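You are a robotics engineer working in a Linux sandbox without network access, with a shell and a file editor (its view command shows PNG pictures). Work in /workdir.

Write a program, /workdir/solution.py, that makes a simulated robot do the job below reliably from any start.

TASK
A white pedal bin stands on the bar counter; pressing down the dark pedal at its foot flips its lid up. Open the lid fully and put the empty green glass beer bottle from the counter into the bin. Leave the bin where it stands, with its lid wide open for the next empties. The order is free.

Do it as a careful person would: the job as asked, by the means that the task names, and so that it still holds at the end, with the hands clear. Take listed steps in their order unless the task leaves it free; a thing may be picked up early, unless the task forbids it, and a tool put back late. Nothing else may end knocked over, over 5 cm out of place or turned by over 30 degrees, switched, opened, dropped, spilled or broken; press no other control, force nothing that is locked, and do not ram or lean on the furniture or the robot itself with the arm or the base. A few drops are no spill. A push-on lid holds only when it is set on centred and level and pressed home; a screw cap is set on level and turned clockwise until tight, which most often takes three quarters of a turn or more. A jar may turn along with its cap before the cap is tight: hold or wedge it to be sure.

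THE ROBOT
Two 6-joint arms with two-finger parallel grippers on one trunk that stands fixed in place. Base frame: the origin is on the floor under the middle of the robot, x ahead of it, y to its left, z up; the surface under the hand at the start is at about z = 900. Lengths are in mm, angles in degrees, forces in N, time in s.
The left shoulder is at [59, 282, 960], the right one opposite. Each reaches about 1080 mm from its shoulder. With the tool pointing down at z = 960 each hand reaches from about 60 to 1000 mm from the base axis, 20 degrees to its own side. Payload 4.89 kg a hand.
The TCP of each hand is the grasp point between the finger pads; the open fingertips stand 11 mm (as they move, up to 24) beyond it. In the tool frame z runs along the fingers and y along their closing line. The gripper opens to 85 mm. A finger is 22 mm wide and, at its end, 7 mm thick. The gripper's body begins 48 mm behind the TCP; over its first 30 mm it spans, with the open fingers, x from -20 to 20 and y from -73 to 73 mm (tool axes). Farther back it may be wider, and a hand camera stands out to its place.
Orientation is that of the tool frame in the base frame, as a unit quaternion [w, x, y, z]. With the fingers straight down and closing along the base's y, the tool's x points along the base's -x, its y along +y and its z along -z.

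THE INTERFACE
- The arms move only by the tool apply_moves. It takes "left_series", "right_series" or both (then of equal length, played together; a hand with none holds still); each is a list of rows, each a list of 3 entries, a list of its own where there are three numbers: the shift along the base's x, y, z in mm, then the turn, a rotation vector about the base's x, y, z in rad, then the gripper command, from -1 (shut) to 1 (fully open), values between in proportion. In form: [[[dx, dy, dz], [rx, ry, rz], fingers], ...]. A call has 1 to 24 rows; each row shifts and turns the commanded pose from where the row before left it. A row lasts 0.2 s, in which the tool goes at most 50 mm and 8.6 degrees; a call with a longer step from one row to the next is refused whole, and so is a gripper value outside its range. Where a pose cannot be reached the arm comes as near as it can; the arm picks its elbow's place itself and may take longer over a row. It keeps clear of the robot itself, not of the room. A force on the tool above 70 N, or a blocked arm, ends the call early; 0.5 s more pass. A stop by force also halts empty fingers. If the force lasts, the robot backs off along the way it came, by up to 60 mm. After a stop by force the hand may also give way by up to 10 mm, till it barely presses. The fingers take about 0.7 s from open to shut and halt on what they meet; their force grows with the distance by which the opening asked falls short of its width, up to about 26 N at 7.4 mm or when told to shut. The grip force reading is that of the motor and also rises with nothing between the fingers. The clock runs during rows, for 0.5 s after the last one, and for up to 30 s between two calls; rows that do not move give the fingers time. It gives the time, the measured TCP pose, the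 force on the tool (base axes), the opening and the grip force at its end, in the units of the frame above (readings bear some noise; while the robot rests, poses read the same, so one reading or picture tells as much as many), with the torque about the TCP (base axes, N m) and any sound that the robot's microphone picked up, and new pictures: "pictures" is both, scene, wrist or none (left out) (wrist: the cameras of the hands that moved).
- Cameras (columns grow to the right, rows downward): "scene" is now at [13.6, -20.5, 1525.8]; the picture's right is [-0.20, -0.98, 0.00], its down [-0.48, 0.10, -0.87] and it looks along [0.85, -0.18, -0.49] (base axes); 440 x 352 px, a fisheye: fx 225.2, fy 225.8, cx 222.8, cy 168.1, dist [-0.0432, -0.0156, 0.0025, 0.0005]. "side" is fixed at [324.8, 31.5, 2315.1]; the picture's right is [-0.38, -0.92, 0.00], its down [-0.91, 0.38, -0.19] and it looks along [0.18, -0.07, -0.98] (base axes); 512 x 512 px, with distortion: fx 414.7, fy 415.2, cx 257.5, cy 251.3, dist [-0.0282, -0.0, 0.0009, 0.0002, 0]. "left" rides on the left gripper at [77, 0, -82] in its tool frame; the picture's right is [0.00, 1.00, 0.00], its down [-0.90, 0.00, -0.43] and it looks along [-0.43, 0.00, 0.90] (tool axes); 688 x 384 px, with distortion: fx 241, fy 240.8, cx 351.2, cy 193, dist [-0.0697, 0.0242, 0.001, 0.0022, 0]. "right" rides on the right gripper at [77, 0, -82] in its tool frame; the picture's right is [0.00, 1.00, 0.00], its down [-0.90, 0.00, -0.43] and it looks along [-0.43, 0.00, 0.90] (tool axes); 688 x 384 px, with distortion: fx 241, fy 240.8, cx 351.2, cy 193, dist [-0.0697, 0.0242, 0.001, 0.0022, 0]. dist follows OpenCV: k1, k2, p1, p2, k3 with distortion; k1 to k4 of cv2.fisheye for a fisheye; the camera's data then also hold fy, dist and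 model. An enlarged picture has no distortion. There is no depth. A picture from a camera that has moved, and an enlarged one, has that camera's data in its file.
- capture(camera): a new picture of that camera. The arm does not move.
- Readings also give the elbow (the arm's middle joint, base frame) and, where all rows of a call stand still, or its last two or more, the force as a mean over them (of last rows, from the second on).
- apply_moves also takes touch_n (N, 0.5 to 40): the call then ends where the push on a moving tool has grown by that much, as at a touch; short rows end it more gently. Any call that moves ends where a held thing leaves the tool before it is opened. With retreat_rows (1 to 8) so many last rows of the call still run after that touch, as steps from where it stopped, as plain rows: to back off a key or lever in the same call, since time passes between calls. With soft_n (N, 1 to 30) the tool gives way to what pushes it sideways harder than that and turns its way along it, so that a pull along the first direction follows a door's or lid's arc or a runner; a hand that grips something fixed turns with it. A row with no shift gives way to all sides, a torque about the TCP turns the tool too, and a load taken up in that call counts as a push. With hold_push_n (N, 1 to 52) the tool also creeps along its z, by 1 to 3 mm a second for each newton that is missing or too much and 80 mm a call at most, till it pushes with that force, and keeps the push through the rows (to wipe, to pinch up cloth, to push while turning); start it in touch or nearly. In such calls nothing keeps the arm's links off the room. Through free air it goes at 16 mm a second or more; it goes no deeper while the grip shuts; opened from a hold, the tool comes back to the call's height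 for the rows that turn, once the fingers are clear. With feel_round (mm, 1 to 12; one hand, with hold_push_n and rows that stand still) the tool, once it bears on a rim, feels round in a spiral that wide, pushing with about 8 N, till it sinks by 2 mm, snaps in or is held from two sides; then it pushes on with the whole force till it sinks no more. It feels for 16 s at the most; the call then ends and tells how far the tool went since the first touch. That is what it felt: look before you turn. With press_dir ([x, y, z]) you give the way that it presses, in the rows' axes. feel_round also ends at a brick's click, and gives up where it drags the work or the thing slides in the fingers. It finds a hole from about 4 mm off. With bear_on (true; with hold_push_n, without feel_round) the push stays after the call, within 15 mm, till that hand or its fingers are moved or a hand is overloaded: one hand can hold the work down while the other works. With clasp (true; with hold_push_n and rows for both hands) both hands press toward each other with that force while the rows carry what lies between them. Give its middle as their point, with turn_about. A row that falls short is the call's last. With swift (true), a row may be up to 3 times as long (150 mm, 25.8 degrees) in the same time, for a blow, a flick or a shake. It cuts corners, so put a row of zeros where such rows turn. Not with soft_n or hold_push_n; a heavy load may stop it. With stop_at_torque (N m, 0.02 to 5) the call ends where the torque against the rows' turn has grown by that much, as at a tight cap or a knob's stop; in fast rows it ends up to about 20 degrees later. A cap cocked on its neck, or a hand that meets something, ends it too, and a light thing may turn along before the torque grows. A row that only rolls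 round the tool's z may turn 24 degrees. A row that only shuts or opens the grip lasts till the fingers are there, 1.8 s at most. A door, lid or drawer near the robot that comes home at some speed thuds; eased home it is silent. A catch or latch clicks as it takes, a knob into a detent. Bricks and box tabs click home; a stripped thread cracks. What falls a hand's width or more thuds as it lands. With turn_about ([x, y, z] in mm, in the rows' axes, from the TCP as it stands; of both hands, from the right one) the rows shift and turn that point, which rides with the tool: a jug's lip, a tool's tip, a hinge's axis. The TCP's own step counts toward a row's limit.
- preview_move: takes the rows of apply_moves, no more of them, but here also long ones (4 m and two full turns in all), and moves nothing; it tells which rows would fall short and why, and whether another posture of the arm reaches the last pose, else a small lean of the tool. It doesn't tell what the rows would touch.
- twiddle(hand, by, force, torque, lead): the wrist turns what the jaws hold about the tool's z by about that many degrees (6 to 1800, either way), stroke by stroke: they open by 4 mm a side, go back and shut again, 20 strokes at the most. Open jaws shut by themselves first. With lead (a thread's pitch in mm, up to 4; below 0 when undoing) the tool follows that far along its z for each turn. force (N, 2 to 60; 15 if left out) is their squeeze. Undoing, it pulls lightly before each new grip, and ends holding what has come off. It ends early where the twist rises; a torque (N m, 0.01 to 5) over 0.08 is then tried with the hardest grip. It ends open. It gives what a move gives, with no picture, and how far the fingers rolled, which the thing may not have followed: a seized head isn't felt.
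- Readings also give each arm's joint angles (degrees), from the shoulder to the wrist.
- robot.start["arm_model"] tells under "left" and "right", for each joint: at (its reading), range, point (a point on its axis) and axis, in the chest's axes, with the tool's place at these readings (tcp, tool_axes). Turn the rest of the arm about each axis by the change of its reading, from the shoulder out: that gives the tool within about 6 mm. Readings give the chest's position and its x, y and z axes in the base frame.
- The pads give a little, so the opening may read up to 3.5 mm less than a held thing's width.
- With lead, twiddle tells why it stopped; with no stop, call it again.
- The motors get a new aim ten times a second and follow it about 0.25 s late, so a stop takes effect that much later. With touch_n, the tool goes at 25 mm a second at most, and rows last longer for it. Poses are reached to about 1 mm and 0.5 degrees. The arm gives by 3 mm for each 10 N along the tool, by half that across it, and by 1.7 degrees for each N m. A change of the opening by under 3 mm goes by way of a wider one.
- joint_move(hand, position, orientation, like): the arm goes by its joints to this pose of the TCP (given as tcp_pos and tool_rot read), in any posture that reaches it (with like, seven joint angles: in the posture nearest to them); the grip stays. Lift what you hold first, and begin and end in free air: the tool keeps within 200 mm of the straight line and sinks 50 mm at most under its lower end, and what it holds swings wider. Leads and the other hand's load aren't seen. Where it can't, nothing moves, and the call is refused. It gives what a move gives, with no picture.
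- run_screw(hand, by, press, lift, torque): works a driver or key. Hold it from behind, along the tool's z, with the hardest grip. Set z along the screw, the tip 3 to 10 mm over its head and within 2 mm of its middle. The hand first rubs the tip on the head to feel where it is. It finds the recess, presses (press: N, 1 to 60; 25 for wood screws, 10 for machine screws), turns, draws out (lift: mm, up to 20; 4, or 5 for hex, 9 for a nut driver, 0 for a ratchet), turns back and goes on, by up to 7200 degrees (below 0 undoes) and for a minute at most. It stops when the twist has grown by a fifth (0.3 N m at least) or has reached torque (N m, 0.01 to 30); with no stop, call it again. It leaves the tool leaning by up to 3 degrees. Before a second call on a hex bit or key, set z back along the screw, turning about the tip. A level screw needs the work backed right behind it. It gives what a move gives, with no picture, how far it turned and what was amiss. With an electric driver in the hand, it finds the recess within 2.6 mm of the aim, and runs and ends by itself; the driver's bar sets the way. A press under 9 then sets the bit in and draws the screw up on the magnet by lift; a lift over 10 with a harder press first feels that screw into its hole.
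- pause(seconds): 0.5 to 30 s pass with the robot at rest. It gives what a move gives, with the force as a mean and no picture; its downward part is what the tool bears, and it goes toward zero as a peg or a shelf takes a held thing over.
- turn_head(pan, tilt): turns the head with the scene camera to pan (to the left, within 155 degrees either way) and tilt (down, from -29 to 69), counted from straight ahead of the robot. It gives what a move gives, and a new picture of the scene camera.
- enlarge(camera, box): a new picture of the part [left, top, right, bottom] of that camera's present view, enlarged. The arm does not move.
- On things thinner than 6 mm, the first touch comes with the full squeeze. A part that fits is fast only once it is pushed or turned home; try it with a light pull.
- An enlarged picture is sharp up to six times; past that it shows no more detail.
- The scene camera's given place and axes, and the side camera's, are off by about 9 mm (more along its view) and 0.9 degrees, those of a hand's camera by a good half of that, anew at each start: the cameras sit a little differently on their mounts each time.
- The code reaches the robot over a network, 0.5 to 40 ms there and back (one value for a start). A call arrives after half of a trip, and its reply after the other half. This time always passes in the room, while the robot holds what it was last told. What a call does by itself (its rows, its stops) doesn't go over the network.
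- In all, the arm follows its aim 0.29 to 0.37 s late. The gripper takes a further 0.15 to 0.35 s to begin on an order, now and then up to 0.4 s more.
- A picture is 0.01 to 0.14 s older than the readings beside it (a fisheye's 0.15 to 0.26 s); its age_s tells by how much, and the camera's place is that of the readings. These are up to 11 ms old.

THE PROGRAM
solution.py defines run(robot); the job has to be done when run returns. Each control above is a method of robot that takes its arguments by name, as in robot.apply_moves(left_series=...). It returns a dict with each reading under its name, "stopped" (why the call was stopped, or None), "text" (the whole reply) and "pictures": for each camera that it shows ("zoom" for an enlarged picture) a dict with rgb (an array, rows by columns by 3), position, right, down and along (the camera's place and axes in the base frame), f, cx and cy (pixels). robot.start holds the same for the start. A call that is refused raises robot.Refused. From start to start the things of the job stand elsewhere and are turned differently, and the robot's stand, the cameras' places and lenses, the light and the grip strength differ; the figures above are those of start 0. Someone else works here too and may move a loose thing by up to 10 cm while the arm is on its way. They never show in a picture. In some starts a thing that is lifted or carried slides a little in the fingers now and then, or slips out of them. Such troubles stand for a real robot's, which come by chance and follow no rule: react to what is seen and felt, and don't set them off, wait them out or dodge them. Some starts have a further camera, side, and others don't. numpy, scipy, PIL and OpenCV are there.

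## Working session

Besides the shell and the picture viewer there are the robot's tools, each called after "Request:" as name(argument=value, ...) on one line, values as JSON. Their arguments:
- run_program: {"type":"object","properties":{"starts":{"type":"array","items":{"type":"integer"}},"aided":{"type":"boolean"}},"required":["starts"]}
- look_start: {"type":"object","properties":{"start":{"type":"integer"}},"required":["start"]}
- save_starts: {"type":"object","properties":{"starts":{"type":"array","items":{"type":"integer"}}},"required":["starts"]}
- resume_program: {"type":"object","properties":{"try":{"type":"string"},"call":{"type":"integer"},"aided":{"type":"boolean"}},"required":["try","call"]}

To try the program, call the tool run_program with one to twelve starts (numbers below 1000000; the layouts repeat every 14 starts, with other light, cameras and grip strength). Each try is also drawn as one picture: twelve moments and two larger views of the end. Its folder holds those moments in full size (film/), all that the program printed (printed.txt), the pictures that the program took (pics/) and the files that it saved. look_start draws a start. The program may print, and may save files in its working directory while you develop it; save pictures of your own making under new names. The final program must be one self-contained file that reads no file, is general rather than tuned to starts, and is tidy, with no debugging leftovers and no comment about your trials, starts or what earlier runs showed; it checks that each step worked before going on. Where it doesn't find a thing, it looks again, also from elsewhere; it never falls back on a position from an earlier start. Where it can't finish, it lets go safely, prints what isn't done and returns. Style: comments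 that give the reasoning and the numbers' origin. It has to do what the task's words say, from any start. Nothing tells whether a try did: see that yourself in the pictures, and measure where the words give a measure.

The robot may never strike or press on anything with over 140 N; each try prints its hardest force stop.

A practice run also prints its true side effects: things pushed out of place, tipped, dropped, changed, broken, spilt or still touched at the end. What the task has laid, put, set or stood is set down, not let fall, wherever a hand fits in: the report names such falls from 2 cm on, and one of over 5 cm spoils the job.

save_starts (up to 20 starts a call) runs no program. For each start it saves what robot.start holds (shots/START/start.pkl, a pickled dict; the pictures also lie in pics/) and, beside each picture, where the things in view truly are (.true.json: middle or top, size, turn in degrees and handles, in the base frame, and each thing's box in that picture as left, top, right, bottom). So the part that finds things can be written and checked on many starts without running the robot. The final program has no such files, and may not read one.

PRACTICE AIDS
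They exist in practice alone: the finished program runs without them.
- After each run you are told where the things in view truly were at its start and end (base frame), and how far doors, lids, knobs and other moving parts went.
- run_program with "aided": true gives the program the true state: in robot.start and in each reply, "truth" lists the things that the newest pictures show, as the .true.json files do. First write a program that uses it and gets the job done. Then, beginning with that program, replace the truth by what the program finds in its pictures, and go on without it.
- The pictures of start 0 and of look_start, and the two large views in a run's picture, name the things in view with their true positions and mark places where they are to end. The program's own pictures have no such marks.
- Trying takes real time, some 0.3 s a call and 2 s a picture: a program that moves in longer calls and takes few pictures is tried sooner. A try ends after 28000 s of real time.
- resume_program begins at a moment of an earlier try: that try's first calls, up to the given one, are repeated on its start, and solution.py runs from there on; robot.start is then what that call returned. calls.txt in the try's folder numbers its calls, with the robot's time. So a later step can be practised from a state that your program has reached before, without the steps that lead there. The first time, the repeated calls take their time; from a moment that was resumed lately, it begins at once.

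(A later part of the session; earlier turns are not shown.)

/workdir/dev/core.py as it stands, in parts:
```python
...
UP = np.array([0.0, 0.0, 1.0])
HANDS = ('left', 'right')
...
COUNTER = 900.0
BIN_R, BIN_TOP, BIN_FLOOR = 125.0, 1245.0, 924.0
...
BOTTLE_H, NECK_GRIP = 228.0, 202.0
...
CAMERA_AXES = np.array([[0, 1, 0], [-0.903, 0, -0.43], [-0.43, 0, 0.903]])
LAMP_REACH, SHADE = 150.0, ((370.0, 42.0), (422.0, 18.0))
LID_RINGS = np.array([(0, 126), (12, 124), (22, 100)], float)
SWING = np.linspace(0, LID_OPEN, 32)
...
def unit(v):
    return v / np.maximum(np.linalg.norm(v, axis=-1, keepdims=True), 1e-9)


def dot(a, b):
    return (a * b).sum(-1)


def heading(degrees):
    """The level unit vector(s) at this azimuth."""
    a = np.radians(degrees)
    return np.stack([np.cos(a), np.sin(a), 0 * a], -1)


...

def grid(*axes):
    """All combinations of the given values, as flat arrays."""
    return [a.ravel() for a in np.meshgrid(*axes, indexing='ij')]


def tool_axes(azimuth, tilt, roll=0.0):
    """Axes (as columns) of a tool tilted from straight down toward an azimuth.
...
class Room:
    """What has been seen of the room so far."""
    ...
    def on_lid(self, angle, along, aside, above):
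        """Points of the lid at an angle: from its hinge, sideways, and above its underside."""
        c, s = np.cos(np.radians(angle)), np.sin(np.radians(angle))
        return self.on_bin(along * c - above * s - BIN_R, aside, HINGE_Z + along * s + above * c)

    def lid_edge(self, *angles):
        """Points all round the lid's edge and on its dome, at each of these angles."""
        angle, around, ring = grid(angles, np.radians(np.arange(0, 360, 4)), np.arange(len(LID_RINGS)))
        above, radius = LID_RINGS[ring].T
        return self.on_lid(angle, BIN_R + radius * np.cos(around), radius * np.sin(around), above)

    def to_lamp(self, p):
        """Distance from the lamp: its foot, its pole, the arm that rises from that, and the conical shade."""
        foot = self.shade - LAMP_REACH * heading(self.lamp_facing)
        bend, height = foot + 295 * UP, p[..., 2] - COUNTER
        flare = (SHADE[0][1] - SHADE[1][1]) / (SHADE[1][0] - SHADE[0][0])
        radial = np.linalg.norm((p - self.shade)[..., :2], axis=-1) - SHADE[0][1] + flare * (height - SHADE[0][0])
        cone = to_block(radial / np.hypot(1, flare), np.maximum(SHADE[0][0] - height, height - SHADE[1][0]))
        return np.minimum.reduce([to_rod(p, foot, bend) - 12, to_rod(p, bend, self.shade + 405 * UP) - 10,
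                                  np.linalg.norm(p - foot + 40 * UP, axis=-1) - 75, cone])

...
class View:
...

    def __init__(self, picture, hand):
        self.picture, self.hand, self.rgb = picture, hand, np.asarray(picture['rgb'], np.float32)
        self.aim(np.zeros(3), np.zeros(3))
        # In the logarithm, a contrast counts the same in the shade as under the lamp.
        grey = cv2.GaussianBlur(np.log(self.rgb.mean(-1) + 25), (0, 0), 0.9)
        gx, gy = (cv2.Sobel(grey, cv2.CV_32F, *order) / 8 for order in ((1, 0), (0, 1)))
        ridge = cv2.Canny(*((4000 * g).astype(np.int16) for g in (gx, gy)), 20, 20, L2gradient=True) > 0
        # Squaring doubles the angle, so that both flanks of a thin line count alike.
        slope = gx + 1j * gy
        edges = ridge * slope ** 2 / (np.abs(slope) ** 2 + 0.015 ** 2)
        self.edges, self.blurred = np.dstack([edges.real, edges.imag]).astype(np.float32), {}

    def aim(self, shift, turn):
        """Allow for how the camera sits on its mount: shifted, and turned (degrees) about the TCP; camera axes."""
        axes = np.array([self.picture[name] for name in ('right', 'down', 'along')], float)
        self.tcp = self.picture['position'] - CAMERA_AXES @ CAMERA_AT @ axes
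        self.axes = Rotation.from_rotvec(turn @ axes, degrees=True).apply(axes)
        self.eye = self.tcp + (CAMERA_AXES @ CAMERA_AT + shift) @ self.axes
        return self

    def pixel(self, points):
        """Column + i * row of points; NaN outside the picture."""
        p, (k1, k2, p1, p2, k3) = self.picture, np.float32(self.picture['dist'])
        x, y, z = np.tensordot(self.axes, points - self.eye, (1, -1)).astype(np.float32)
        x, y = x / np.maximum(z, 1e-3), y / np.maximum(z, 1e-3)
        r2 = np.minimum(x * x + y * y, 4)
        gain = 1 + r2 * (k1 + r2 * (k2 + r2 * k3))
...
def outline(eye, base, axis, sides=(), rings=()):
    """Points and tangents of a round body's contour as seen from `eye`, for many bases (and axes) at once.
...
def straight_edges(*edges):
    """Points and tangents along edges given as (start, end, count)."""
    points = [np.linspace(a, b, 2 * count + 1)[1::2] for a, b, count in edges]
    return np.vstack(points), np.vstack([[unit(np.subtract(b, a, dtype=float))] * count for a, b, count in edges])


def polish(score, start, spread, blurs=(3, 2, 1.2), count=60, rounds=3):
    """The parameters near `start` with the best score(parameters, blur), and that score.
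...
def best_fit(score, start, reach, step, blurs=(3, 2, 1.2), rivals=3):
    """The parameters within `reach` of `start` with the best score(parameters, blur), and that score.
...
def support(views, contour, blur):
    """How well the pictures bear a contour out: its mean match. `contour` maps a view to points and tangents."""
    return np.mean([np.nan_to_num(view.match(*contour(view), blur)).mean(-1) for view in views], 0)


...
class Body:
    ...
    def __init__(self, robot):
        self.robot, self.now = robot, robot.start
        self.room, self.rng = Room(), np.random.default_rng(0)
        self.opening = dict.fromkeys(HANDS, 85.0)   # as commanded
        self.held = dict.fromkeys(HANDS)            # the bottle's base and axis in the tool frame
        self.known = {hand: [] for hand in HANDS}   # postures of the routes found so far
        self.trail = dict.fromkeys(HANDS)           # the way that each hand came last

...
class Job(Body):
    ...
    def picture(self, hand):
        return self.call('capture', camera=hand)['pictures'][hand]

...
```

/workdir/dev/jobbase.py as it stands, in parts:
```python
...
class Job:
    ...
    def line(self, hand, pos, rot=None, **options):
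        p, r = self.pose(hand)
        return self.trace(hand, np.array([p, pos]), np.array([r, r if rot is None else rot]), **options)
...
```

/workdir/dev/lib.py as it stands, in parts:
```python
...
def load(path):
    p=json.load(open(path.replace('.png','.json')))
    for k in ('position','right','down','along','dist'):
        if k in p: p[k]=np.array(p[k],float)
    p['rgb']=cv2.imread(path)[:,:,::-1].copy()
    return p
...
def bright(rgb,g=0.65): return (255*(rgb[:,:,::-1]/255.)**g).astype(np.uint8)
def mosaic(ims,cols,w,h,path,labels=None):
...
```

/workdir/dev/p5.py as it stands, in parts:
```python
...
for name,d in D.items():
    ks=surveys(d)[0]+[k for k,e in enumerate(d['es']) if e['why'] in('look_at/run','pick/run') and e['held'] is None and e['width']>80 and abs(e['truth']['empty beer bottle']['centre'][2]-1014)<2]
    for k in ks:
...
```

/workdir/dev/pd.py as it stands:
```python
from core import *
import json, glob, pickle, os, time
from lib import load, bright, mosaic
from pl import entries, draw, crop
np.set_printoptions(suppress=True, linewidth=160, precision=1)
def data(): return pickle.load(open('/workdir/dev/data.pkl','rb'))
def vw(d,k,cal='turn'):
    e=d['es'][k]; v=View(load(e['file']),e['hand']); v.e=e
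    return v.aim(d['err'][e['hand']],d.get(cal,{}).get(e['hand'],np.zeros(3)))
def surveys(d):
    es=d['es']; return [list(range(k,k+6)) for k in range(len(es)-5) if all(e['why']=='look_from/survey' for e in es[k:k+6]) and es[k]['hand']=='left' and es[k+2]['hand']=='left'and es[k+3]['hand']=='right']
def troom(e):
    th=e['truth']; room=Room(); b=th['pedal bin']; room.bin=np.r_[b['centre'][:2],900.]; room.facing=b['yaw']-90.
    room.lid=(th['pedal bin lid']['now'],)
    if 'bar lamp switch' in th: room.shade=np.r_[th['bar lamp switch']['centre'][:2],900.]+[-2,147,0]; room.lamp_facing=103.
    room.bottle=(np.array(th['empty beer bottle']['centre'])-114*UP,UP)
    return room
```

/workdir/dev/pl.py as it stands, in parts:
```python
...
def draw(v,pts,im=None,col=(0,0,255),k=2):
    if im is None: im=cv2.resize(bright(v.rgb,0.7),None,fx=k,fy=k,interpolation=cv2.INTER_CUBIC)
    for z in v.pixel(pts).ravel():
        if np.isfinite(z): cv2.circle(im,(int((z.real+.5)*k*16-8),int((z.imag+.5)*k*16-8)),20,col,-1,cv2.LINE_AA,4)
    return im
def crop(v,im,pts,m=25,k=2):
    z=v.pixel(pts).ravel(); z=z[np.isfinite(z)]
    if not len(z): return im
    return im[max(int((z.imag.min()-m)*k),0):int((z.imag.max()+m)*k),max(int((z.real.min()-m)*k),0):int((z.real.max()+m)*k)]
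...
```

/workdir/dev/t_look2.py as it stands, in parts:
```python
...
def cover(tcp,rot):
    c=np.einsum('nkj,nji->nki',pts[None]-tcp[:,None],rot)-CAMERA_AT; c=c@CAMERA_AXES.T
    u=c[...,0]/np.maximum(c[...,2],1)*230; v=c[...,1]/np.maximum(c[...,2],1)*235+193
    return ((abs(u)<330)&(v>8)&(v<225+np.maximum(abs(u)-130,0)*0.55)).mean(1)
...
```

View /workdir/dev/m.png

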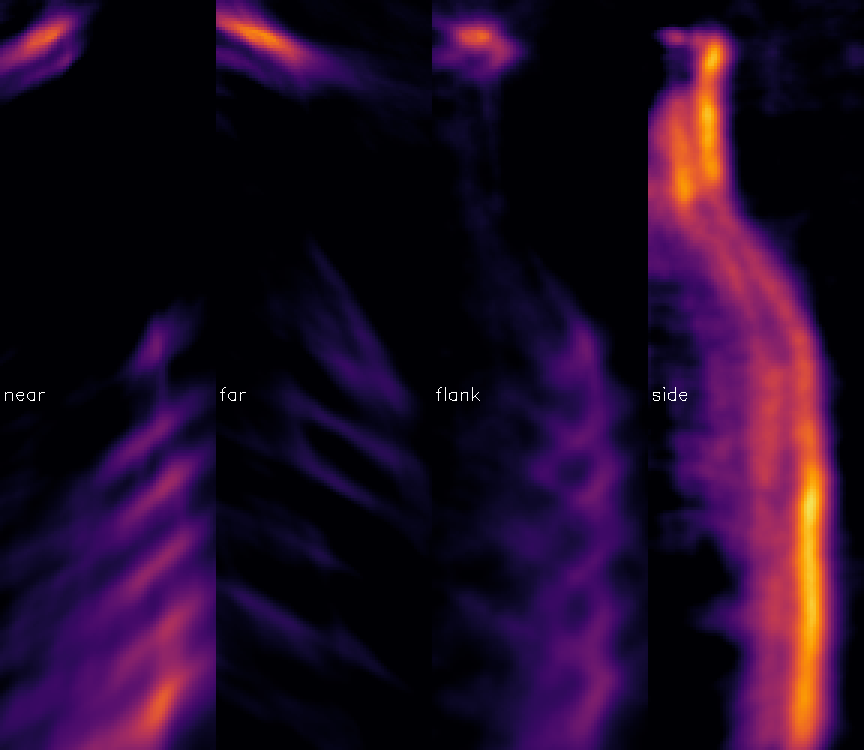

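```bash
cd /workdir/dev; python3 - <<'E'
s=open('parts/50_view.py').read()
s=s.replace('''    def __init__(self, picture, hand):
        self.picture, self.hand, self.rgb = picture, hand, np.asarray(picture['rgb'], np.float32)
''','''    def __init__(self, picture, hand, opening=None):
        self.picture, self.hand, self.rgb = picture, hand, np.asarray(picture['rgb'], np.float32)
''')
s=s.replace('''        self.edges, self.blurred = np.dstack([edges.real, edges.imag]).astype(np.float32), {}
''','''        self.edges, self.blurred = np.dstack([edges.real, edges.imag]).astype(np.float32), {}
        self.covered = np.zeros(grey.shape, bool) if opening is None else self.behind_fingers(opening)

    def behind_fingers(self, opening):
        """The pixels that the hand's own fingers and body cover."""
        mask = np.zeros(self.rgb.shape[:2], np.uint8)
        for side in (-1, 1):
            pad = np.stack(grid((-11, 11), side * (opening / 2 + np.array([0, 7])), (-26, 11)), -1)
            link = np.stack(grid((-14, 14), side * (opening / 2 + np.array([0, 24])), (-26,)), -1)
            body = np.stack(grid((-20, 20), side * np.array([10, 48 + opening / 3]), (-56,)), -1)
            for block in (pad, np.vstack([link, body])):
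                x, y, z = CAMERA_AXES @ (self.tcp + block @ CAMERA_AXES.T @ self.axes - self.eye).T * 0 + self.axes @ (self.tcp + block @ CAMERA_AXES.T @ self.axes - self.eye).T
                corners = np.c_[x / z, y / z] * 0.96 * self.picture['f'] + [self.picture['cx'], self.picture['cy']]
                cv2.fillConvexPoly(mask, cv2.convexHull(corners.astype(np.int32)), 1)
        return mask > 0
''')
open('/tmp/alt_view.py','w').write(s)
E
cat > parts/55_find.py <<'E'


# Rings are taken on the side that faces the camera, on the far side, or all round.
NEAR, FAR, ROUND = np.arange(-70, 71, 10.0), np.arange(110, 251, 10.0), np.arange(0, 360, 30.0)


def bin_contour(view, base):
    """The white wall between its dark foot and its dark rim, which looks the same whatever the lid does."""
    return outline(view.eye, base, UP, [((25, 122.5), (330, 122.5), 14)], [(22, 122.5, NEAR), (336, 123, NEAR)])


def find_bin(views, near, reach):
    """The foot of the bin's axis, and the score."""
    def score(place, blur):
        return support(views, lambda view: bin_contour(view, on_counter(place)), blur)

    place, top = best_fit(score, near[:2], (reach, reach), (10, 10), (5, 3, 1.5))
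    return on_counter(place), top


def find_turns(views, base):
    """How each hand's camera is turned on its mount: so that all pictures agree on one place of the bin."""
    def score(x, blur):
        def contour(view):
            points, tangents = bin_contour(view, on_counter(x))
            turn = np.radians(x[:, 2:5] if view.hand == 'left' else x[:, 5:]) @ view.axes
            return points - np.cross(turn[:, None], points - view.tcp), tangents

        return support(views, contour, blur)

    x = polish(score, np.r_[base[:2], np.zeros(6)], [4, 4] + [0.5] * 6, (3, 2, 1.2), 150, 6)[0]
    return {'left': x[2:5], 'right': x[5:]}


def unless_behind(room, view, points, tangents):
    """A contour with those points blanked that the bin hides from the camera."""
    start, way = (points - room.bin)[..., :2], (view.eye - points)
    along = -dot(start, way[..., :2]) / dot(way[..., :2], way[..., :2])
    half_chord = np.sqrt(np.maximum(along ** 2 + (121 ** 2 - dot(start, start)) / dot(way[..., :2], way[..., :2]), 0))
    hidden = (half_chord > 0) & (along > 0) & (along < 1) & (points[..., 2] + (along - half_chord) * way[..., 2] < BIN_TOP)
    return np.where(hidden[..., None], np.nan, points), tangents


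def placed(edges, origin, azimuth):
    """Straight edges turned to many azimuths and set at as many origins."""
    axes = np.stack(np.broadcast_arrays(heading(azimuth), heading(azimuth + 90), UP), -2)
    return origin[..., None, :] + edges[0] @ axes, edges[1] @ axes


def rectangle(a, b, c, counts):
    """The edges of a rectangle, given three corners in a row."""
    d = np.add(a, c) - b
    return [(a, b, counts[0]), (b, c, counts[1]), (c, d, counts[0]), (d, a, counts[1])]


def lid_contour(room, view, angle):
    around = np.radians(np.arange(0, 360, 8))
    ring = [room.on_lid(angle[:, None], BIN_R + 125.5 * np.cos(a), 125.5 * np.sin(a), 0) for a in (around, around + 0.008)]
    return unless_behind(room, view, ring[0], ring[1] - ring[0])


def find_lid(views, room):
    """The angle of the raised lid, and the score."""
    angle, top = best_fit(lambda x, blur: support(views, lambda view: lid_contour(room, view, x[:, 0]), blur), 62, 40, 1)
    return angle[0], top


def find_facing(views, room, reach):
    """The azimuth of the pedal, and the score: by the pedal, the hinge block opposite it and the shut lid's tab."""
    edges = rectangle((127, -45, 44), (127, 45, 44), (175, 45, 44), (8, 6))
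    edges += rectangle((-124, -33, 311), (-124, 33, 311), (-124, 33, 361), (5, 5))
    if room.lid[0] < 5:
        edges += [((146, -35, 353), (146, 35, 353), 5)] + [((124, s * 38, 353), (146, s * 36, 353), 3) for s in (-1, 1)]
    edges = straight_edges(*edges)

    def score(x, blur):
        return support(views, lambda view: unless_behind(room, view, *placed(edges, room.bin, x[:, 0])), blur)

    facing, top = best_fit(score, room.facing, reach, 1.5)
    return facing[0], top


def find_lamp(views, room):
    """The place under the lamp's shade, the azimuth from its pole to there, and the score."""
    def shade_score(place, blur):
        return support(views, lambda view: outline(view.eye, on_counter(place), UP, [((373, 38.5), (423, 14.5), 6)],
                                                   [(373, 38.5, NEAR[1::2]), (423, 14.5, ROUND[::2])]), blur)

    place, top = best_fit(shade_score, room.bin[:2], (400, 400), (7, 7), (3.5, 2, 1.2), rivals=5)
    stem = straight_edges(((-145, 0, 40), (-145, 0, 280), 14), ((-135, 0, 295), (-15, 0, 401), 12))

    def stem_score(x, blur):
        return support(views, lambda view: unless_behind(room, view, *placed(stem, on_counter(place), x[:, 0])), blur)

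    facing, top2 = best_fit(stem_score, 0, 180, 2, (4, 3, 3))
    return on_counter(place), facing[0], top, top2


def find_napkins(views, room):
    """The place and azimuth of the napkins in their holder, the one tall thing among the clutter, and the score."""
    corners = [(-73, -18, 127), (73, -18, 127), (73, 18, 127), (-73, 18, 127)]
    edges = straight_edges(*rectangle(*corners[:3], (7, 2)), *[((x, y, 20), (x, y, z), 3) for x, y, z in corners])

    def score(x, blur):
        return support(views, lambda view: unless_behind(room, view, *placed(edges, on_counter(x), x[:, 2])), blur)

    x, top = best_fit(score, (*room.bin[:2], 0), (330, 330, 85), (12, 12, 10), (3.5, 2, 1.2), rivals=8)
    return on_counter(x), x[2], top


def bottle_contour(view, base, axis):
    """The glass shows by its outline and by the pale ring of its lip."""
    sides = [((8, 30.5), (120, 30.5), 8), ((126, 29), (170, 15.5), 3), ((176, 14), (214, 13.5), 4)]
    return outline(view.eye, base, axis, sides, [(6, 30.5, NEAR[1::3]), (227, 12, ROUND), (221, 15, ROUND)])


def find_bottle(views, room, near, reach):
    """The base of the bottle where it stands, and the score."""
    def score(place, blur):
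        return support(views, lambda view: unless_behind(room, view, *bottle_contour(view, on_counter(place), UP)), blur)

    place, top = best_fit(score, near[:2], (reach, reach), (6, 6), (2, 1.5, 1.2), rivals=5)
    return on_counter(place), top
E
python3 - <<'E'
s=open('/workdir/dev/parts/50_view.py').read()
s=s.replace('''    """How well the pictures bear a contour out: its mean match. `contour` maps a view to points and tangents."""
    return np.mean([np.nan_to_num(view.match(*contour(view), blur)).mean(-1) for view in views], 0)''','''    """How well the pictures bear a contour out: its mean match where it is in sight, and less if little of it is.

    `contour` maps a view to points and tangents."""
    match = np.concatenate([view.match(*contour(view), blur) for view in views], -1)
    return np.nansum(match, -1) / (0.75 * np.isfinite(match).sum(-1) + 0.25 * match.shape[-1])''')
open('/workdir/dev/parts/50_view.py','w').write(s)
s=open('/workdir/dev/parts/10_const.py').read()
s=s.replace('''def grid(''','''def on_counter(x):
    """Points of the counter's top, from rows that begin with their x and y."""
    return np.asarray(x, float)[..., :2] @ np.eye(2, 3) + COUNTER * UP


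def grid(''')
open('/workdir/dev/parts/10_const.py','w').write(s)
E
cat parts/[1-7]*.py > core.py
cat > p6.py <<'E'
from pd import *
import sys, warnings
D=data()
def wrap(a,m=360): return (a+m/2)%m-m/2
for name,d in list(D.items())[int(sys.argv[1])::2]:
    s=surveys(d)[0]; vs=[vw(d,k,None) for k in s]; tr=troom(vs[-1].e); T=[time.process_time()]
    room=Room(); room.bin,s0=find_bin(vs,np.array([650,0]),400); e0=room.bin-tr.bin; T.append(time.process_time())
    turns=find_turns(vs,room.bin); d['own']=turns
    for v in vs: v.aim(d['err'][v.hand],turns[v.hand])
    room.bin,s1=find_bin(vs,room.bin,10); T.append(time.process_time())
    room.facing,sf=find_facing(vs,room,180); la,sl=find_lid(vs,room); T.append(time.process_time())
    sh,lf,ss,ss2=find_lamp(vs,room); T.append(time.process_time())
    n=vs[-1].e['truth']['paper napkins']; npos,ny,sn=find_napkins(vs,room); T.append(time.process_time())
    b,sb=find_bottle(vs,room,np.array([550,-50]),450); T.append(time.process_time())
    print(f"{name[9:]:>3} bin {e0[:2]} {s0:.2f}>{(room.bin-tr.bin)[:2]} {s1:.2f} dturn {max(np.abs(turns[h]-d['turn'][h]).max() for h in HANDS):.2f} face {wrap(room.facing-tr.facing):.1f} {sf:.2f} lid {la:.0f} {sl:.2f} lamp {(sh-tr.shade)[:2]} {lf:.0f} {ss:.2f} {ss2:.2f} nap {npos[:2]-n['centre'][:2]} {wrap(ny-n['yaw'],180):.0f} {sn:.2f} bot {(b-tr.bottle[0])[:2]} {sb:.2f}",flush=True)
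print(np.diff(T))
E
export OMP_NUM_THREADS=1 OPENBLAS_NUM_THREADS=1; (python3 p6.py 0 > o1.txt 2>&1 & python3 p6.py 1 > o2.txt 2>&1; wait); cat o1.txt o2.txt
```

```text
  0 bin [0.9 3.2] 0.68>[ 1.  -1.2] 0.79 dturn 0.25 face -0.6 0.39 lid 103 0.13 lamp [-2.2 -7. ] 108 0.51 0.57 nap [ 1.5 -0.4] 0 0.58 bot [1.5 2.4] 0.26
  5 bin [ 1.1 -1.4] 0.72>[ 1.9 -0.9] 0.83 dturn 0.28 face -0.1 0.43 lid 52 0.16 lamp [-0.7 -6.4] 103 0.46 0.63 nap [-0.3 -0.3] -0 0.56 bot [ 1.5 -0.1] 0.50
  1 bin [-1.7 -1. ] 0.75>[ 0.5 -1.9] 0.83 dturn 0.24 face 0.1 0.39 lid 21 0.10 lamp [-2.4 -8. ] 107 0.50 0.36 nap [ 1.1 -2.2] 0 0.49 bot [1.2 0.1] 0.35
  8 bin [ 1.  -1.6] 0.69>[ 1.3 -1.2] 0.76 dturn 0.21 face -0.1 0.49 lid 25 0.13 lamp [-1.3 -7.5] 103 0.51 0.60 nap [ 0.3 -0.5] -0 0.59 bot [ 1.8 -1.2] 0.54
 18 bin [-2.4  0.5] 0.52>[ 0.8 -2.1] 0.72 dturn 0.38 face -0.5 0.49 lid 50 0.10 lamp [-2.1 -7.4] 103 0.51 0.45 nap [ 1.  -1.4] 0 0.55 bot [ 1.1 -1. ] 0.45
 21 bin [ 1.  -0.9] 0.65>[ 2.  -1.1] 0.79 dturn 0.37 face -0.3 0.40 lid 74 0.12 lamp [-1.  -6.2] -37 0.45 0.36 nap [ 1.2 -0.8] 0 0.58 bot [0.1 0.2] 0.44
 24 bin [-1.4 -2.4] 0.63>[ 0.5 -1.5] 0.77 dturn 0.22 face -0.2 0.53 lid 26 0.09 lamp [-1.6 -7.8] 108 0.46 0.39 nap [-0.7 -0.8] 0 0.60 bot [ 0.  -1.4] 0.59
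 26 bin [-1.2 -3.7] 0.70>[-0.2 -1.8] 0.75 dturn 0.33 face -0.0 0.54 lid 27 0.10 lamp [-2.4 -7.5] 107 0.52 0.62 nap [-0.7 -1.3] -0 0.55 bot [-0.1 -1.5] 0.43
[0.3 0.2 0.1 0.4 2.  1.9]
  3 bin [ 3.7 -2.7] 0.68>[ 2.2 -1.4] 0.82 dturn 0.71 face 0.1 0.45 lid 78 0.16 lamp [-1.2 -7.1] 109 0.48 0.65 nap [-0.1  0.7] 0 0.55 bot [ 2.1 -1. ] 0.42
  0 bin [0.6 3.3] 0.68>[ 0.5 -1.3] 0.80 dturn 0.14 face -0.8 0.38 lid 102 0.11 lamp [-2.5 -6.5] 107 0.49 0.63 nap [ 1.3 -0.8] 0 0.60 bot [1.1 4. ] 0.27
 11 bin [ 2.2 -2.3] 0.70>[-0.2  0.4] 0.82 dturn 0.19 face 0.2 0.41 lid 82 0.09 lamp [-2.4 -6.8] 108 0.55 0.70 nap [ 1. -0.] -0 0.45 bot [-1.  -0.1] 0.50
 15 bin [-1.6 -1.9] 0.77>[-0.7 -0.9] 0.82 dturn 0.10 face 0.6 0.38 lid 20 0.10 lamp [-2.6 -7.6] 102 0.46 0.40 nap [-0.7 -0.5] 0 0.47 bot [-0.3  0.2] 0.39
 20 bin [ 0.3 -0.9] 0.66>[ 0.8 -1.4] 0.77 dturn 0.20 face 0.1 0.52 lid 79 0.13 lamp [-1.8 -7.4] 109 0.56 0.61 nap [-1.  -0.6] 0 0.54 bot [ 0.8 -1.6] 0.54
 23 bin [ 1.  -3.9] 0.66>[ 0.9 -1.4] 0.74 dturn 0.28 face -0.1 0.49 lid 87 0.12 lamp [-1.4 -7.4] 103 0.45 0.38 nap [-1.2 -0.7] -0 0.51 bot [ 1.6 -1.7] 0.46
 25 bin [-0.8 -0.4] 0.72>[ 0.4 -0.6] 0.85 dturn 0.23 face 0.1 0.41 lid 64 0.12 lamp [-2.3 -6.2] 107 0.55 0.73 nap [-0.6  1.1] -0 0.47 bot [0.5 0.1] 0.51
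[0.3 0.2 0.1 0.4 2.  1.9]
```

```bash
cd /workdir/dev; grep -h -i -E "lid|STUCK" ../runs/0{08,09,11,14,15,17}_start5/printed.txt ../runs/01{4,6}_start1/printed.txt | cut -c1-150 | head -30; cat > p7.py <<'E'
from pd import *
D=data()
VS=[vw(d,k) for d in D.values() for s in surveys(d)[:1] for k in s[3:]]
VS=[v for v in VS if 'bar lamp switch' in v.e['truth']]
def C(v): return np.r_[v.e['truth']['bar lamp switch']['centre'][:2],900.]+[-4,140,0]
def con(v,x):
    reach,az,hb,ht,back,r,fr,fh=x
    foot=C(v)-reach*heading(az); bend=foot+hb*UP; top=C(v)+ht*UP-back*heading(az)
    a=outline(v.eye,foot,UP,[((40,r),(hb-10,r),10)],[(fh,fr,ROUND)]); b=outline(v.eye,bend,unit(top-bend),[((15,r),(140,r),14)])
    return np.vstack([a[0],b[0]]),np.vstack([a[1],b[1]])
def score(X,blur): return np.array([support(VS,lambda v:con(v,x),blur) for x in X])
x,s=polish(score,(145,105,290,420,0,6,45,15),(5,2,12,12,1,1,8,5),(3,2,1.2),60,4); print(x,s)
ims=[]
for v in VS[:3]+VS[18:21]:
    p=np.vstack([con(v,x)[0],outline(v.eye,C(v),UP,[((373,38.5),(423,14.5),6)],[(373,38.5,ROUND),(423,14.5,ROUND)])[0]])
    im=cv2.resize(bright(v.rgb,0.5),None,fx=3,fy=3,interpolation=cv2.INTER_CUBIC)
    ims.append(crop(v,draw(v,p,im,k=3),p,15,3))
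mosaic(ims,3,480,480,'m.png')
E
python3 p7.py
```

```text
    raise Stuck(f'the {hand} hand did not get through: {stopped}')
<run_path>.Stuck: the right hand did not get through: stopped in row 13 (right hand): the arm was blocked (forearm on something outside); the commande
STUCK the pedal did not lift the lid 72.9
STUCK the pedal did not lift the lid 70.2
[143.9 104.4 297.1 412.3   2.8   6.6  53.8   2.1] 0.5459038868380185grep: ../runs/017_start5/printed.txt: No such file or directory
```

View /workdir/dev/m.png

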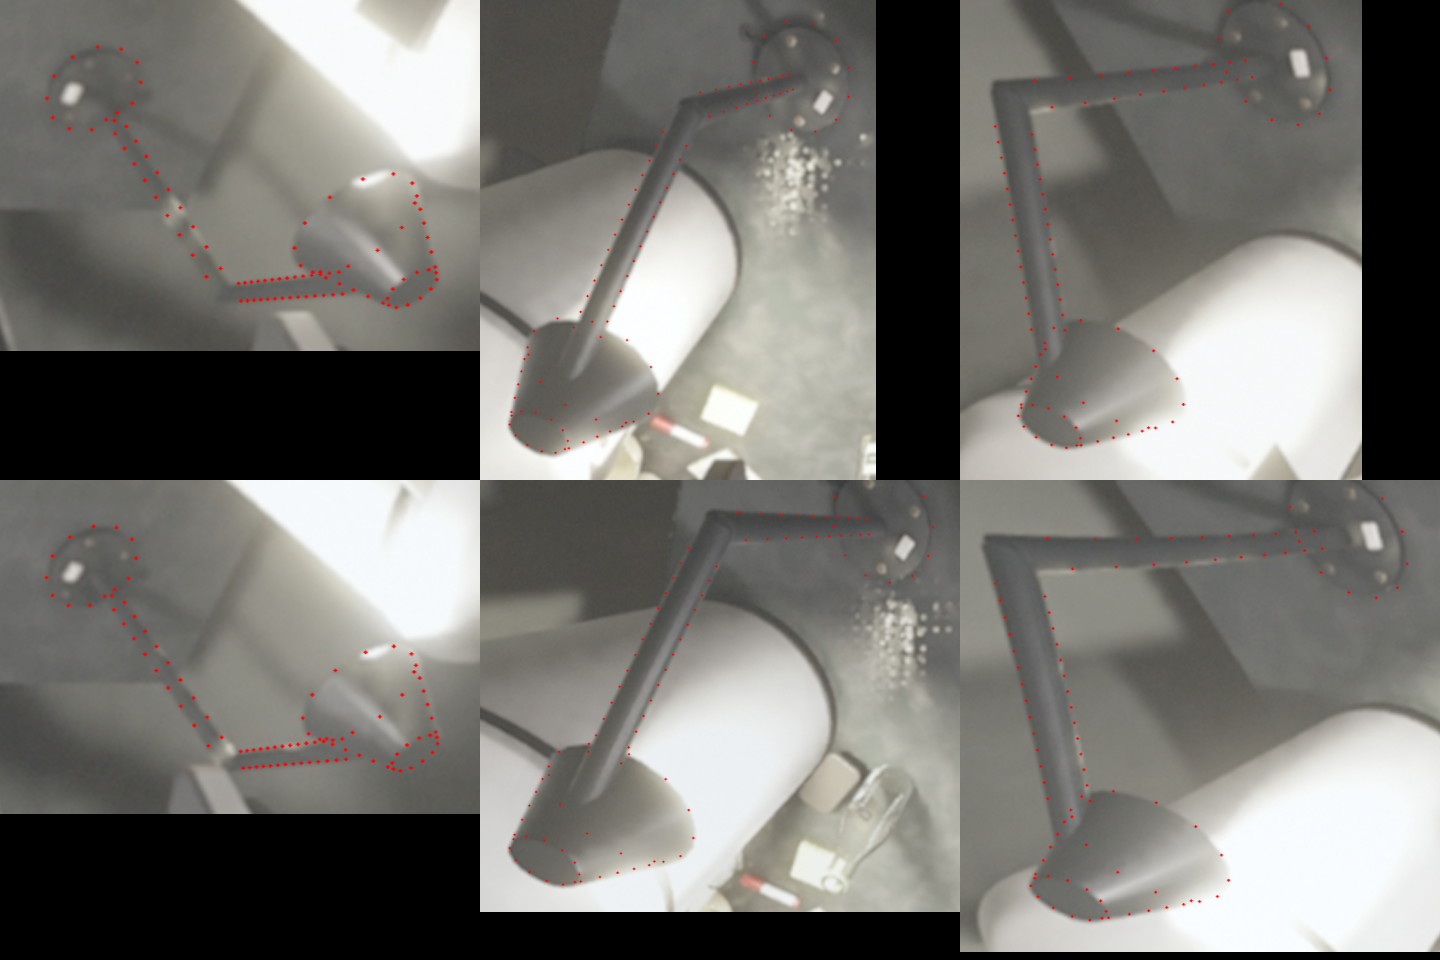

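```bash
cd /workdir/dev; for r in 014_start5 014_start1 015_start5 016_start1 011_start5; do echo $r; python3 - <<E
import pickle
try:
    L=pickle.load(open('/workdir/runs/$r/log.pkl','rb'))
    print([(e['why'][:9],e['truth']['pedal bin lid']['now'],e['truth']['pedal bin']['centre'][:2]) for e in L[-3:]])
except Exception as x: print(x)
E
tail -4 ../runs/$r/printed.txt | cut -c1-200; done
python3 - <<'E'
import core
from core import *
core.SHADE=((373.,38.5),(423.,14.5)); core.LAMP_REACH=144.
L={0:(728,-83,6,640,-371),1:(802,-164,92,690,-421),2:(751,-100,180,640,-421),3:(583,-82,173,640,-371),4:(745,-100,180,640,-421),5:(701,-82,3,690,-371),6:(713,-50,180,640,-371),7:(659,-100,180,690,-421),8:(772,-85,174,690,-371),9:(698,-100,180,640,-421),10:(752,-100,180,690,-421),11:(545,-106,104,690,-371),12:(737,-50,180,690,-371),13:(757,-50,180,690,-371)}
for k,(x,y,f,sx,sy) in L.items():
    r=Room(bin=np.array([x,y,900.]),facing=f,shade=np.array([sx-4,sy+140,900.]),lamp_facing=104.)
    g=[r.to_lamp(r.lid_edge(a)).min() for a in SWING]
    print(k,round(min(g),1),'at',round(SWING[np.argmin(g)]),'first<0',[round(a) for a,q in zip(SWING,g) if q<0][:1],'g0',round(g[0],1),'g94',round(g[-1],1))
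E
```

```text
014_start5
[('open_lid/', -0.0, [701.0, -82.0]), ('open_lid/', -0.0, [701.0, -82.0]), ('open_lid/', 3.5, [701.0, -82.0])]
opening 17
pedal [ 1.  1. -4.] [-1.0, -0.8, 17.0]
STUCK the pedal did not lift the lid 72.9
end 72.9 3.561698479
014_start1
[('open_lid/', -0.0, [802.0, -164.0]), ('open_lid/', -0.0, [802.0, -164.0]), ('open_lid/', 19.0, [802.0, -164.0])]
opening 23
pedal [  0.   0. -11.] [-1.7, 2.5, 17.6]
STUCK the pedal did not lift the lid 70.2
end 70.2 2.910675799
015_start5
[Errno 2] No such file or directory: '/workdir/runs/015_start5/log.pkl'
[862.3, -31.4, 962.7] [-2.71, -1.18, 34.05] 3.5 [701.0, -82.0, 1072.0] 93.0 0
[862.3, -31.4, 962.6] [-2.73, 0.64, 39.12] 3.5 [701.0, -82.0, 1072.0] 93.0 0
[862.3, -31.3, 962.6] [-2.87, -0.98, 42.55] 3.6 [701.0, -82.0, 1072.0] 93.0 0
[862.4, -31.3, 962.5] [-7.13, 2.1, 46.37] 3.6 [701.0, -82.0, 1073.0] 93.0 0
016_start1
[Errno 2] No such file or directory: '/workdir/runs/016_start1/log.pkl'
[799.5, 4.4, 960.7] [-4.21, 2.17, 38.27] 19.2 [802.0, -164.0, 1073.0] -178.0 0
[799.5, 4.4, 960.6] [-4.67, 2.3, 42.32] 19.3 [802.0, -164.0, 1073.0] -178.0 0
[799.5, 4.5, 960.6] [-5.11, 1.85, 43.56] 19.4 [802.0, -164.0, 1073.0] -178.0 0
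[799.6, 4.5, 960.5] [-5.66, 1.75, 47.39] 19.5 [802.0, -164.0, 1073.0] -178.0 0
011_start5
[Errno 2] No such file or directory: '/workdir/runs/011_start5/log.pkl'
{'stopped': 'stopped in row 13 (right hand): the arm was blocked (forearm on something outside); the commanded pose is now the measured one', 'left_tcp_pos': [377.9, 328.3, 1401.7], 'left_force': [0.0
0 5.5 at 30 first<0 [] g0 13.2 g94 14.2
1 -9.0 at 79 first<0 [18] g0 12.0 g94 -1.5
2 41.6 at 3 first<0 [] g0 42.2 g94 203.1
3 -4.9 at 27 first<0 [9] g0 12.0 g94 39.6
4 38.9 at 3 first<0 [] g0 39.9 g94 198.1
5 -9.2 at 18 first<0 [6] g0 9.6 g94 78.7
6 27.2 at 3 first<0 [] g0 28.4 g94 172.0
7 15.4 at 9 first<0 [] g0 18.0 g94 92.7
8 5.7 at 6 first<0 [] g0 12.1 g94 156.5
9 22.6 at 6 first<0 [] g0 24.0 g94 160.0
10 24.0 at 6 first<0 [] g0 25.2 g94 163.2
11 -8.7 at 94 first<0 [82] g0 21.9 g94 -8.7
12 19.9 at 6 first<0 [] g0 21.6 g94 151.3
13 25.4 at 3 first<0 [] g0 26.5 g94 167.2
```

```bash
cd /workdir/dev; python3 - <<'E'
s=open('parts/55_find.py').read()
a=s.index("    stem = straight_edges(((-145"); b=s.index("def find_napkins")
s=s[:a]+'''    shade = on_counter(place)

    def stem_contour(view, facing):
        foot = shade - LAMP_REACH * heading(facing)
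        bend = foot + LAMP_BEND * UP
        parts = (outline(view.eye, foot, UP, [((40, 6.5), (285, 6.5), 10)], [(2, 54, ROUND)]),
                 outline(view.eye, bend, unit(shade + 412 * UP - bend), [((15, 6.5), (140, 6.5), 12)]))
        return unless_behind(room, view, *(np.concatenate(part, -2) for part in zip(*parts)))

    facing, top2 = best_fit(lambda x, blur: support(views, lambda view: stem_contour(view, x[:, 0]), blur), 0, 180, 1.5)
    return shade, facing[0], top, top2


'''+s[b:]
s+='''

def find_held(views, tcp, rot, slant):
    """Base and axis of the bottle in the frame of the tool that holds it, and the score.

    In the fingers it can only slide along itself and swivel about their closing line."""
    def held(x):
        axis = tool_axes(0, x[..., 1])[..., 2, :]
        return -x[..., :1] * axis + x[..., 2:] * np.cross([0, 1, 0], axis), axis

    def score(x, blur):
        base, axis = held(x)
        return support(views, lambda view: bottle_contour(view, tcp + base @ rot.T, axis @ rot.T), blur)

    x, top = best_fit(score, (NECK_GRIP + 15, slant, 0), (24, 16, 6), (3, 2, 3))
    return held(x), top, x


def find_binned(views, room):
    """The base of the bottle where it stands on the floor of the bin, and the score."""
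    def base(place):
        return on_counter(place) + (BIN_FLOOR - COUNTER) * UP

    def score(place, blur):
        return support(views, lambda view: bottle_contour(view, base(place), UP), blur)

    place, top = best_fit(score, room.bin[:2], (90, 90), (4, 4))
    return base(place), top
'''
open('parts/55_find.py','w').write(s)
s=open('parts/10_const.py').read()
s=s.replace("LAMP_REACH, SHADE = 150.0, ((370.0, 42.0), (422.0, 18.0))","LAMP_REACH, LAMP_BEND, SHADE = 144.0, 297.0, ((372.0, 39.5), (423.0, 15.0))")
open('parts/10_const.py','w').write(s)
s=open('parts/30_room.py').read()
s=s.replace("foot + 295 * UP","foot + LAMP_BEND * UP").replace("self.shade + 405 * UP","self.shade + 412 * UP")
open('parts/30_room.py','w').write(s)
E
sed -i 's/\[-2,147,0\]; room.lamp_facing=103./[-4,140,0]; room.lamp_facing=104./' pd.py
cat parts/[1-7]*.py > core.py
cat > p8.py <<'E'
from pd import *
import sys
D=data()
def wrap(a,m=360): return (a+m/2)%m-m/2
for name,d in list(D.items())[int(sys.argv[1])::2]:
    es=d['es']; out=name[9:]+': '
    for s in surveys(d)[1:]:
        tr=troom(es[s[-1]])
        if tr.lid[0]<5: continue
        vs=[vw(d,k) for k in s]; room=replace(tr); room.bin,s1=find_bin(vs,tr.bin,50); room.facing,sf=find_facing(vs,room,10); la,sl=find_lid(vs,room)
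        b,sb=find_bottle(vs,room,np.array([550,-50]),450); _,lf,_,s2=find_lamp(vs,room)
        out+=f"\n   S bin{(room.bin-tr.bin)[:2]} {s1:.2f} face {wrap(room.facing-tr.facing):.1f} {sf:.2f} lid {la:.0f} {sl:.2f} bot {np.linalg.norm(b-tr.bottle[0]):.0f} {sb:.2f} lamp {lf:.0f} {s2:.2f}"
    out+='\n   '
    ol=[k for k,e in enumerate(es) if e['why']=='open_lid/run']
    if len(ol)>2:
        v=vw(d,ol[2]); tr=troom(v.e); la,sl=find_lid([v],tr); out+=f"pressed {la:.0f}/{tr.lid[0]:.0f} {sl:.2f} "
        vs=[vw(d,k) for k in ol[:2]]; tr=troom(vs[0].e); b,s1=find_bin(vs,tr.bin,100); out+=f"hover bin {(b-tr.bin)[:2]} {s1:.2f} "
    for k,e in enumerate(es):
        if e['why']=='look_at/run':
            v=vw(d,k); tr=troom(e)
            if tr.lid[0]<5: f,sf=find_facing([v],tr,10); out+=f"| pedal {wrap(f-tr.facing):.1f} {sf:.2f} "
            elif abs(tr.bottle[0][2]-900)<3: b,sb=find_bottle([v],tr,tr.bottle[0],100); out+=f"| bottle {(b-tr.bottle[0])[:2]} {sb:.2f} "
            else: b,sb=find_binned([v],tr); out+=f"| binned {(b-tr.bottle[0])[:2]} {sb:.2f} "
    print(out,flush=True)
E
export OMP_NUM_THREADS=1 OPENBLAS_NUM_THREADS=1; (python3 p8.py 0 > o1.txt 2>&1 & python3 p8.py 1 > o2.txt 2>&1; wait); cat o1.txt o2.txt
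```

```text
0: 
   S bin[ 0.5 -0.3] 0.78 face -0.5 0.20 lid 94 0.32 bot 1 0.29 lamp 104 0.42
   pressed 71/68 0.58 hover bin [ 0.4 -2.1] 0.61 | pedal 1.0 0.40 | bottle [-3.4  0.8] 0.44 
5: 
   S bin[-0.  -0.3] 0.76 face -0.5 0.23 lid 93 0.28 bot 1 0.52 lamp 105 0.41
   S bin[ 0.4 -0.4] 0.77 face -0.6 0.24 lid 94 0.31 bot 529 0.21 lamp 105 0.40
   S bin[ 0.7 -0.2] 0.80 face -0.5 0.29 lid 93 0.32 bot 548 0.22 lamp 105 0.39
   pressed 72/68 0.58 hover bin [-0.  -1.6] 0.58 | pedal 1.2 0.27 | bottle [-0.7 -1.2] 0.39 | binned [-0.9 -0.1] 0.81 
1: 
   S bin[ 0.6 -0.1] 0.82 face 0.8 0.40 lid 95 0.49 bot 1 0.35 lamp 105 0.25
   pressed 33/68 0.03 hover bin [0.3 0.1] 0.65 | pedal 0.5 0.36 | bottle [ 0.9 -0.2] 0.72 
8: 
   S bin[ 0.8 -0.3] 0.79 face 0.5 0.49 lid 94 0.59 bot 1 0.53 lamp 105 0.41
   S bin[0.9 0. ] 0.79 face 0.5 0.56 lid 94 0.58 bot 520 0.20 lamp 105 0.41
   S bin[ 0.1 -0.1] 0.80 face -0.1 0.57 lid 94 0.56 bot 527 0.24 lamp 105 0.38
   pressed 67/68 0.57 hover bin [ 2.3 -0.5] 0.54 | pedal 0.4 0.27 | bottle [0.3 0.2] 0.49 | binned [ 0.4 -0.9] 0.60 
18: 
   S bin[ 0.6 -0.2] 0.75 face -0.1 0.49 lid 94 0.55 bot 2 0.46 lamp 105 0.32
   pressed 68/68 0.52 hover bin [-0.3  0.3] 0.45 | pedal 0.2 0.40 | bottle [ 1.7 -0.9] 0.49 
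21: 
   S bin[ 1.  -0.2] 0.79 face 0.3 0.44 lid 94 0.62 bot 1 0.47 lamp 105 0.22
   pressed 68/68 0.63 hover bin [ 1.2 -0.5] 0.57 | pedal 0.4 0.37 | bottle [ 0.5 -0.8] 0.63 
24: 
   S bin[0.  0.3] 0.80 face 0.1 0.54 lid 94 0.57 bot 1 0.59 lamp 105 0.26
   S bin[-0.  -0.3] 0.79 face -0.1 0.55 lid 94 0.53 bot 506 0.22 lamp 105 0.27
   pressed 71/68 0.63 hover bin [ 0.7 -0.5] 0.63 | pedal 0.3 0.43 | bottle [-1.4 -0.8] 0.50 | binned [ 0.  -1.8] 0.69 
26: 
   S bin[ 0.1 -0.1] 0.80 face 0.3 0.50 lid 94 0.52 bot 1 0.45 lamp 105 0.39
   pressed 71/68 0.63 hover bin [-0.2 -1.2] 0.65 | pedal -0.1 0.16 | bottle [-0.7  1.2] 0.46 
3: 
   S bin[ 0.9 -0.1] 0.80 face -0.1 0.37 lid 93 0.45 bot 1 0.43 lamp 105 0.41
   S bin[ 0.9 -0.2] 0.81 face -0.2 0.44 lid 93 0.47 bot 446 0.18 lamp 105 0.41
   S bin[0.8 0. ] 0.82 face 0.0 0.45 lid 92 0.48 bot 339 0.18 lamp 106 0.38
   pressed 68/68 0.56 hover bin [ 0.3 -0. ] 0.58 | pedal -0.1 0.48 | bottle [0.7 0.1] 0.75 | binned [ 0.1 -1.1] 0.63 
0: 
   S bin[0.5 0.2] 0.78 face -0.6 0.20 lid 94 0.28 bot 1 0.31 lamp 104 0.43
   pressed 71/68 0.56 hover bin [-4.8 -2.4] 0.52 | pedal 1.6 0.27 | bottle [-0.6  0.3] 0.53 
11: 
   pressed 70/54 0.32 hover bin [-0.7 -0.8] 0.69 | pedal -0.2 0.35 
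15: 
   S bin[0.3 0.2] 0.82 face 0.6 0.31 lid 95 0.46 bot 1 0.39 lamp 105 0.31
   S bin[-0.4 -0.9] 0.83 face 0.6 0.37 lid 94 0.51 bot 1 0.36 lamp 105 0.32
   S bin[-0.2 -0.4] 0.83 face 0.4 0.38 lid 94 0.52 bot 584 0.26 lamp 104 0.34
   S bin[-0.4 -0.1] 0.81 face 1.2 0.36 lid 95 0.44 bot 610 0.26 lamp 105 0.30
   pressed 67/68 0.09 hover bin [-0.4 -0.3] 0.65 | pedal 0.6 0.40 | bottle [-1.1  0.6] 0.74 | binned [ 0.  -1.1] 0.69 
20: 
   S bin[0.7 0.1] 0.81 face 0.4 0.52 lid 94 0.61 bot 1 0.54 lamp 105 0.44
   S bin[ 0.3 -0.4] 0.81 face 0.4 0.52 lid 94 0.59 bot 2 0.54 lamp 105 0.43
   pressed 68/68 0.61 hover bin [ 1.3 -0.2] 0.56 | pedal 0.4 0.42 | bottle [ 3.  -0.4] 0.50 | bottle [-2.1 -0.1] 0.44 
23: 
   S bin[ 0.5 -0.2] 0.76 face 0.2 0.52 lid 94 0.57 bot 2 0.47 lamp 105 0.29
   S bin[ 0.6 -0.1] 0.77 face 0.2 0.54 lid 94 0.60 bot 490 0.17 lamp 105 0.31
   pressed 68/68 0.59 hover bin [ 1.3 -0.8] 0.59 | pedal 0.1 0.16 | bottle [ 4.5 -0.5] 0.41 | binned [ 1.4 -4.8] 0.56 
25: 
   S bin[ 0.3 -1.1] 0.84 face -0.2 0.38 lid 94 0.42 bot 1 0.50 lamp 105 0.33
   S bin[-0.1 -1.5] 0.86 face 0.3 0.36 lid 93 0.44 bot 127 0.18 lamp 106 0.34
   pressed 76/54 0.28 hover bin [-0.4 -1.4] 0.70 | pedal 0.1 0.42 | bottle [-2.8 -0.3] 0.65 | binned [-1.1 -1.6] 0.81 
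```

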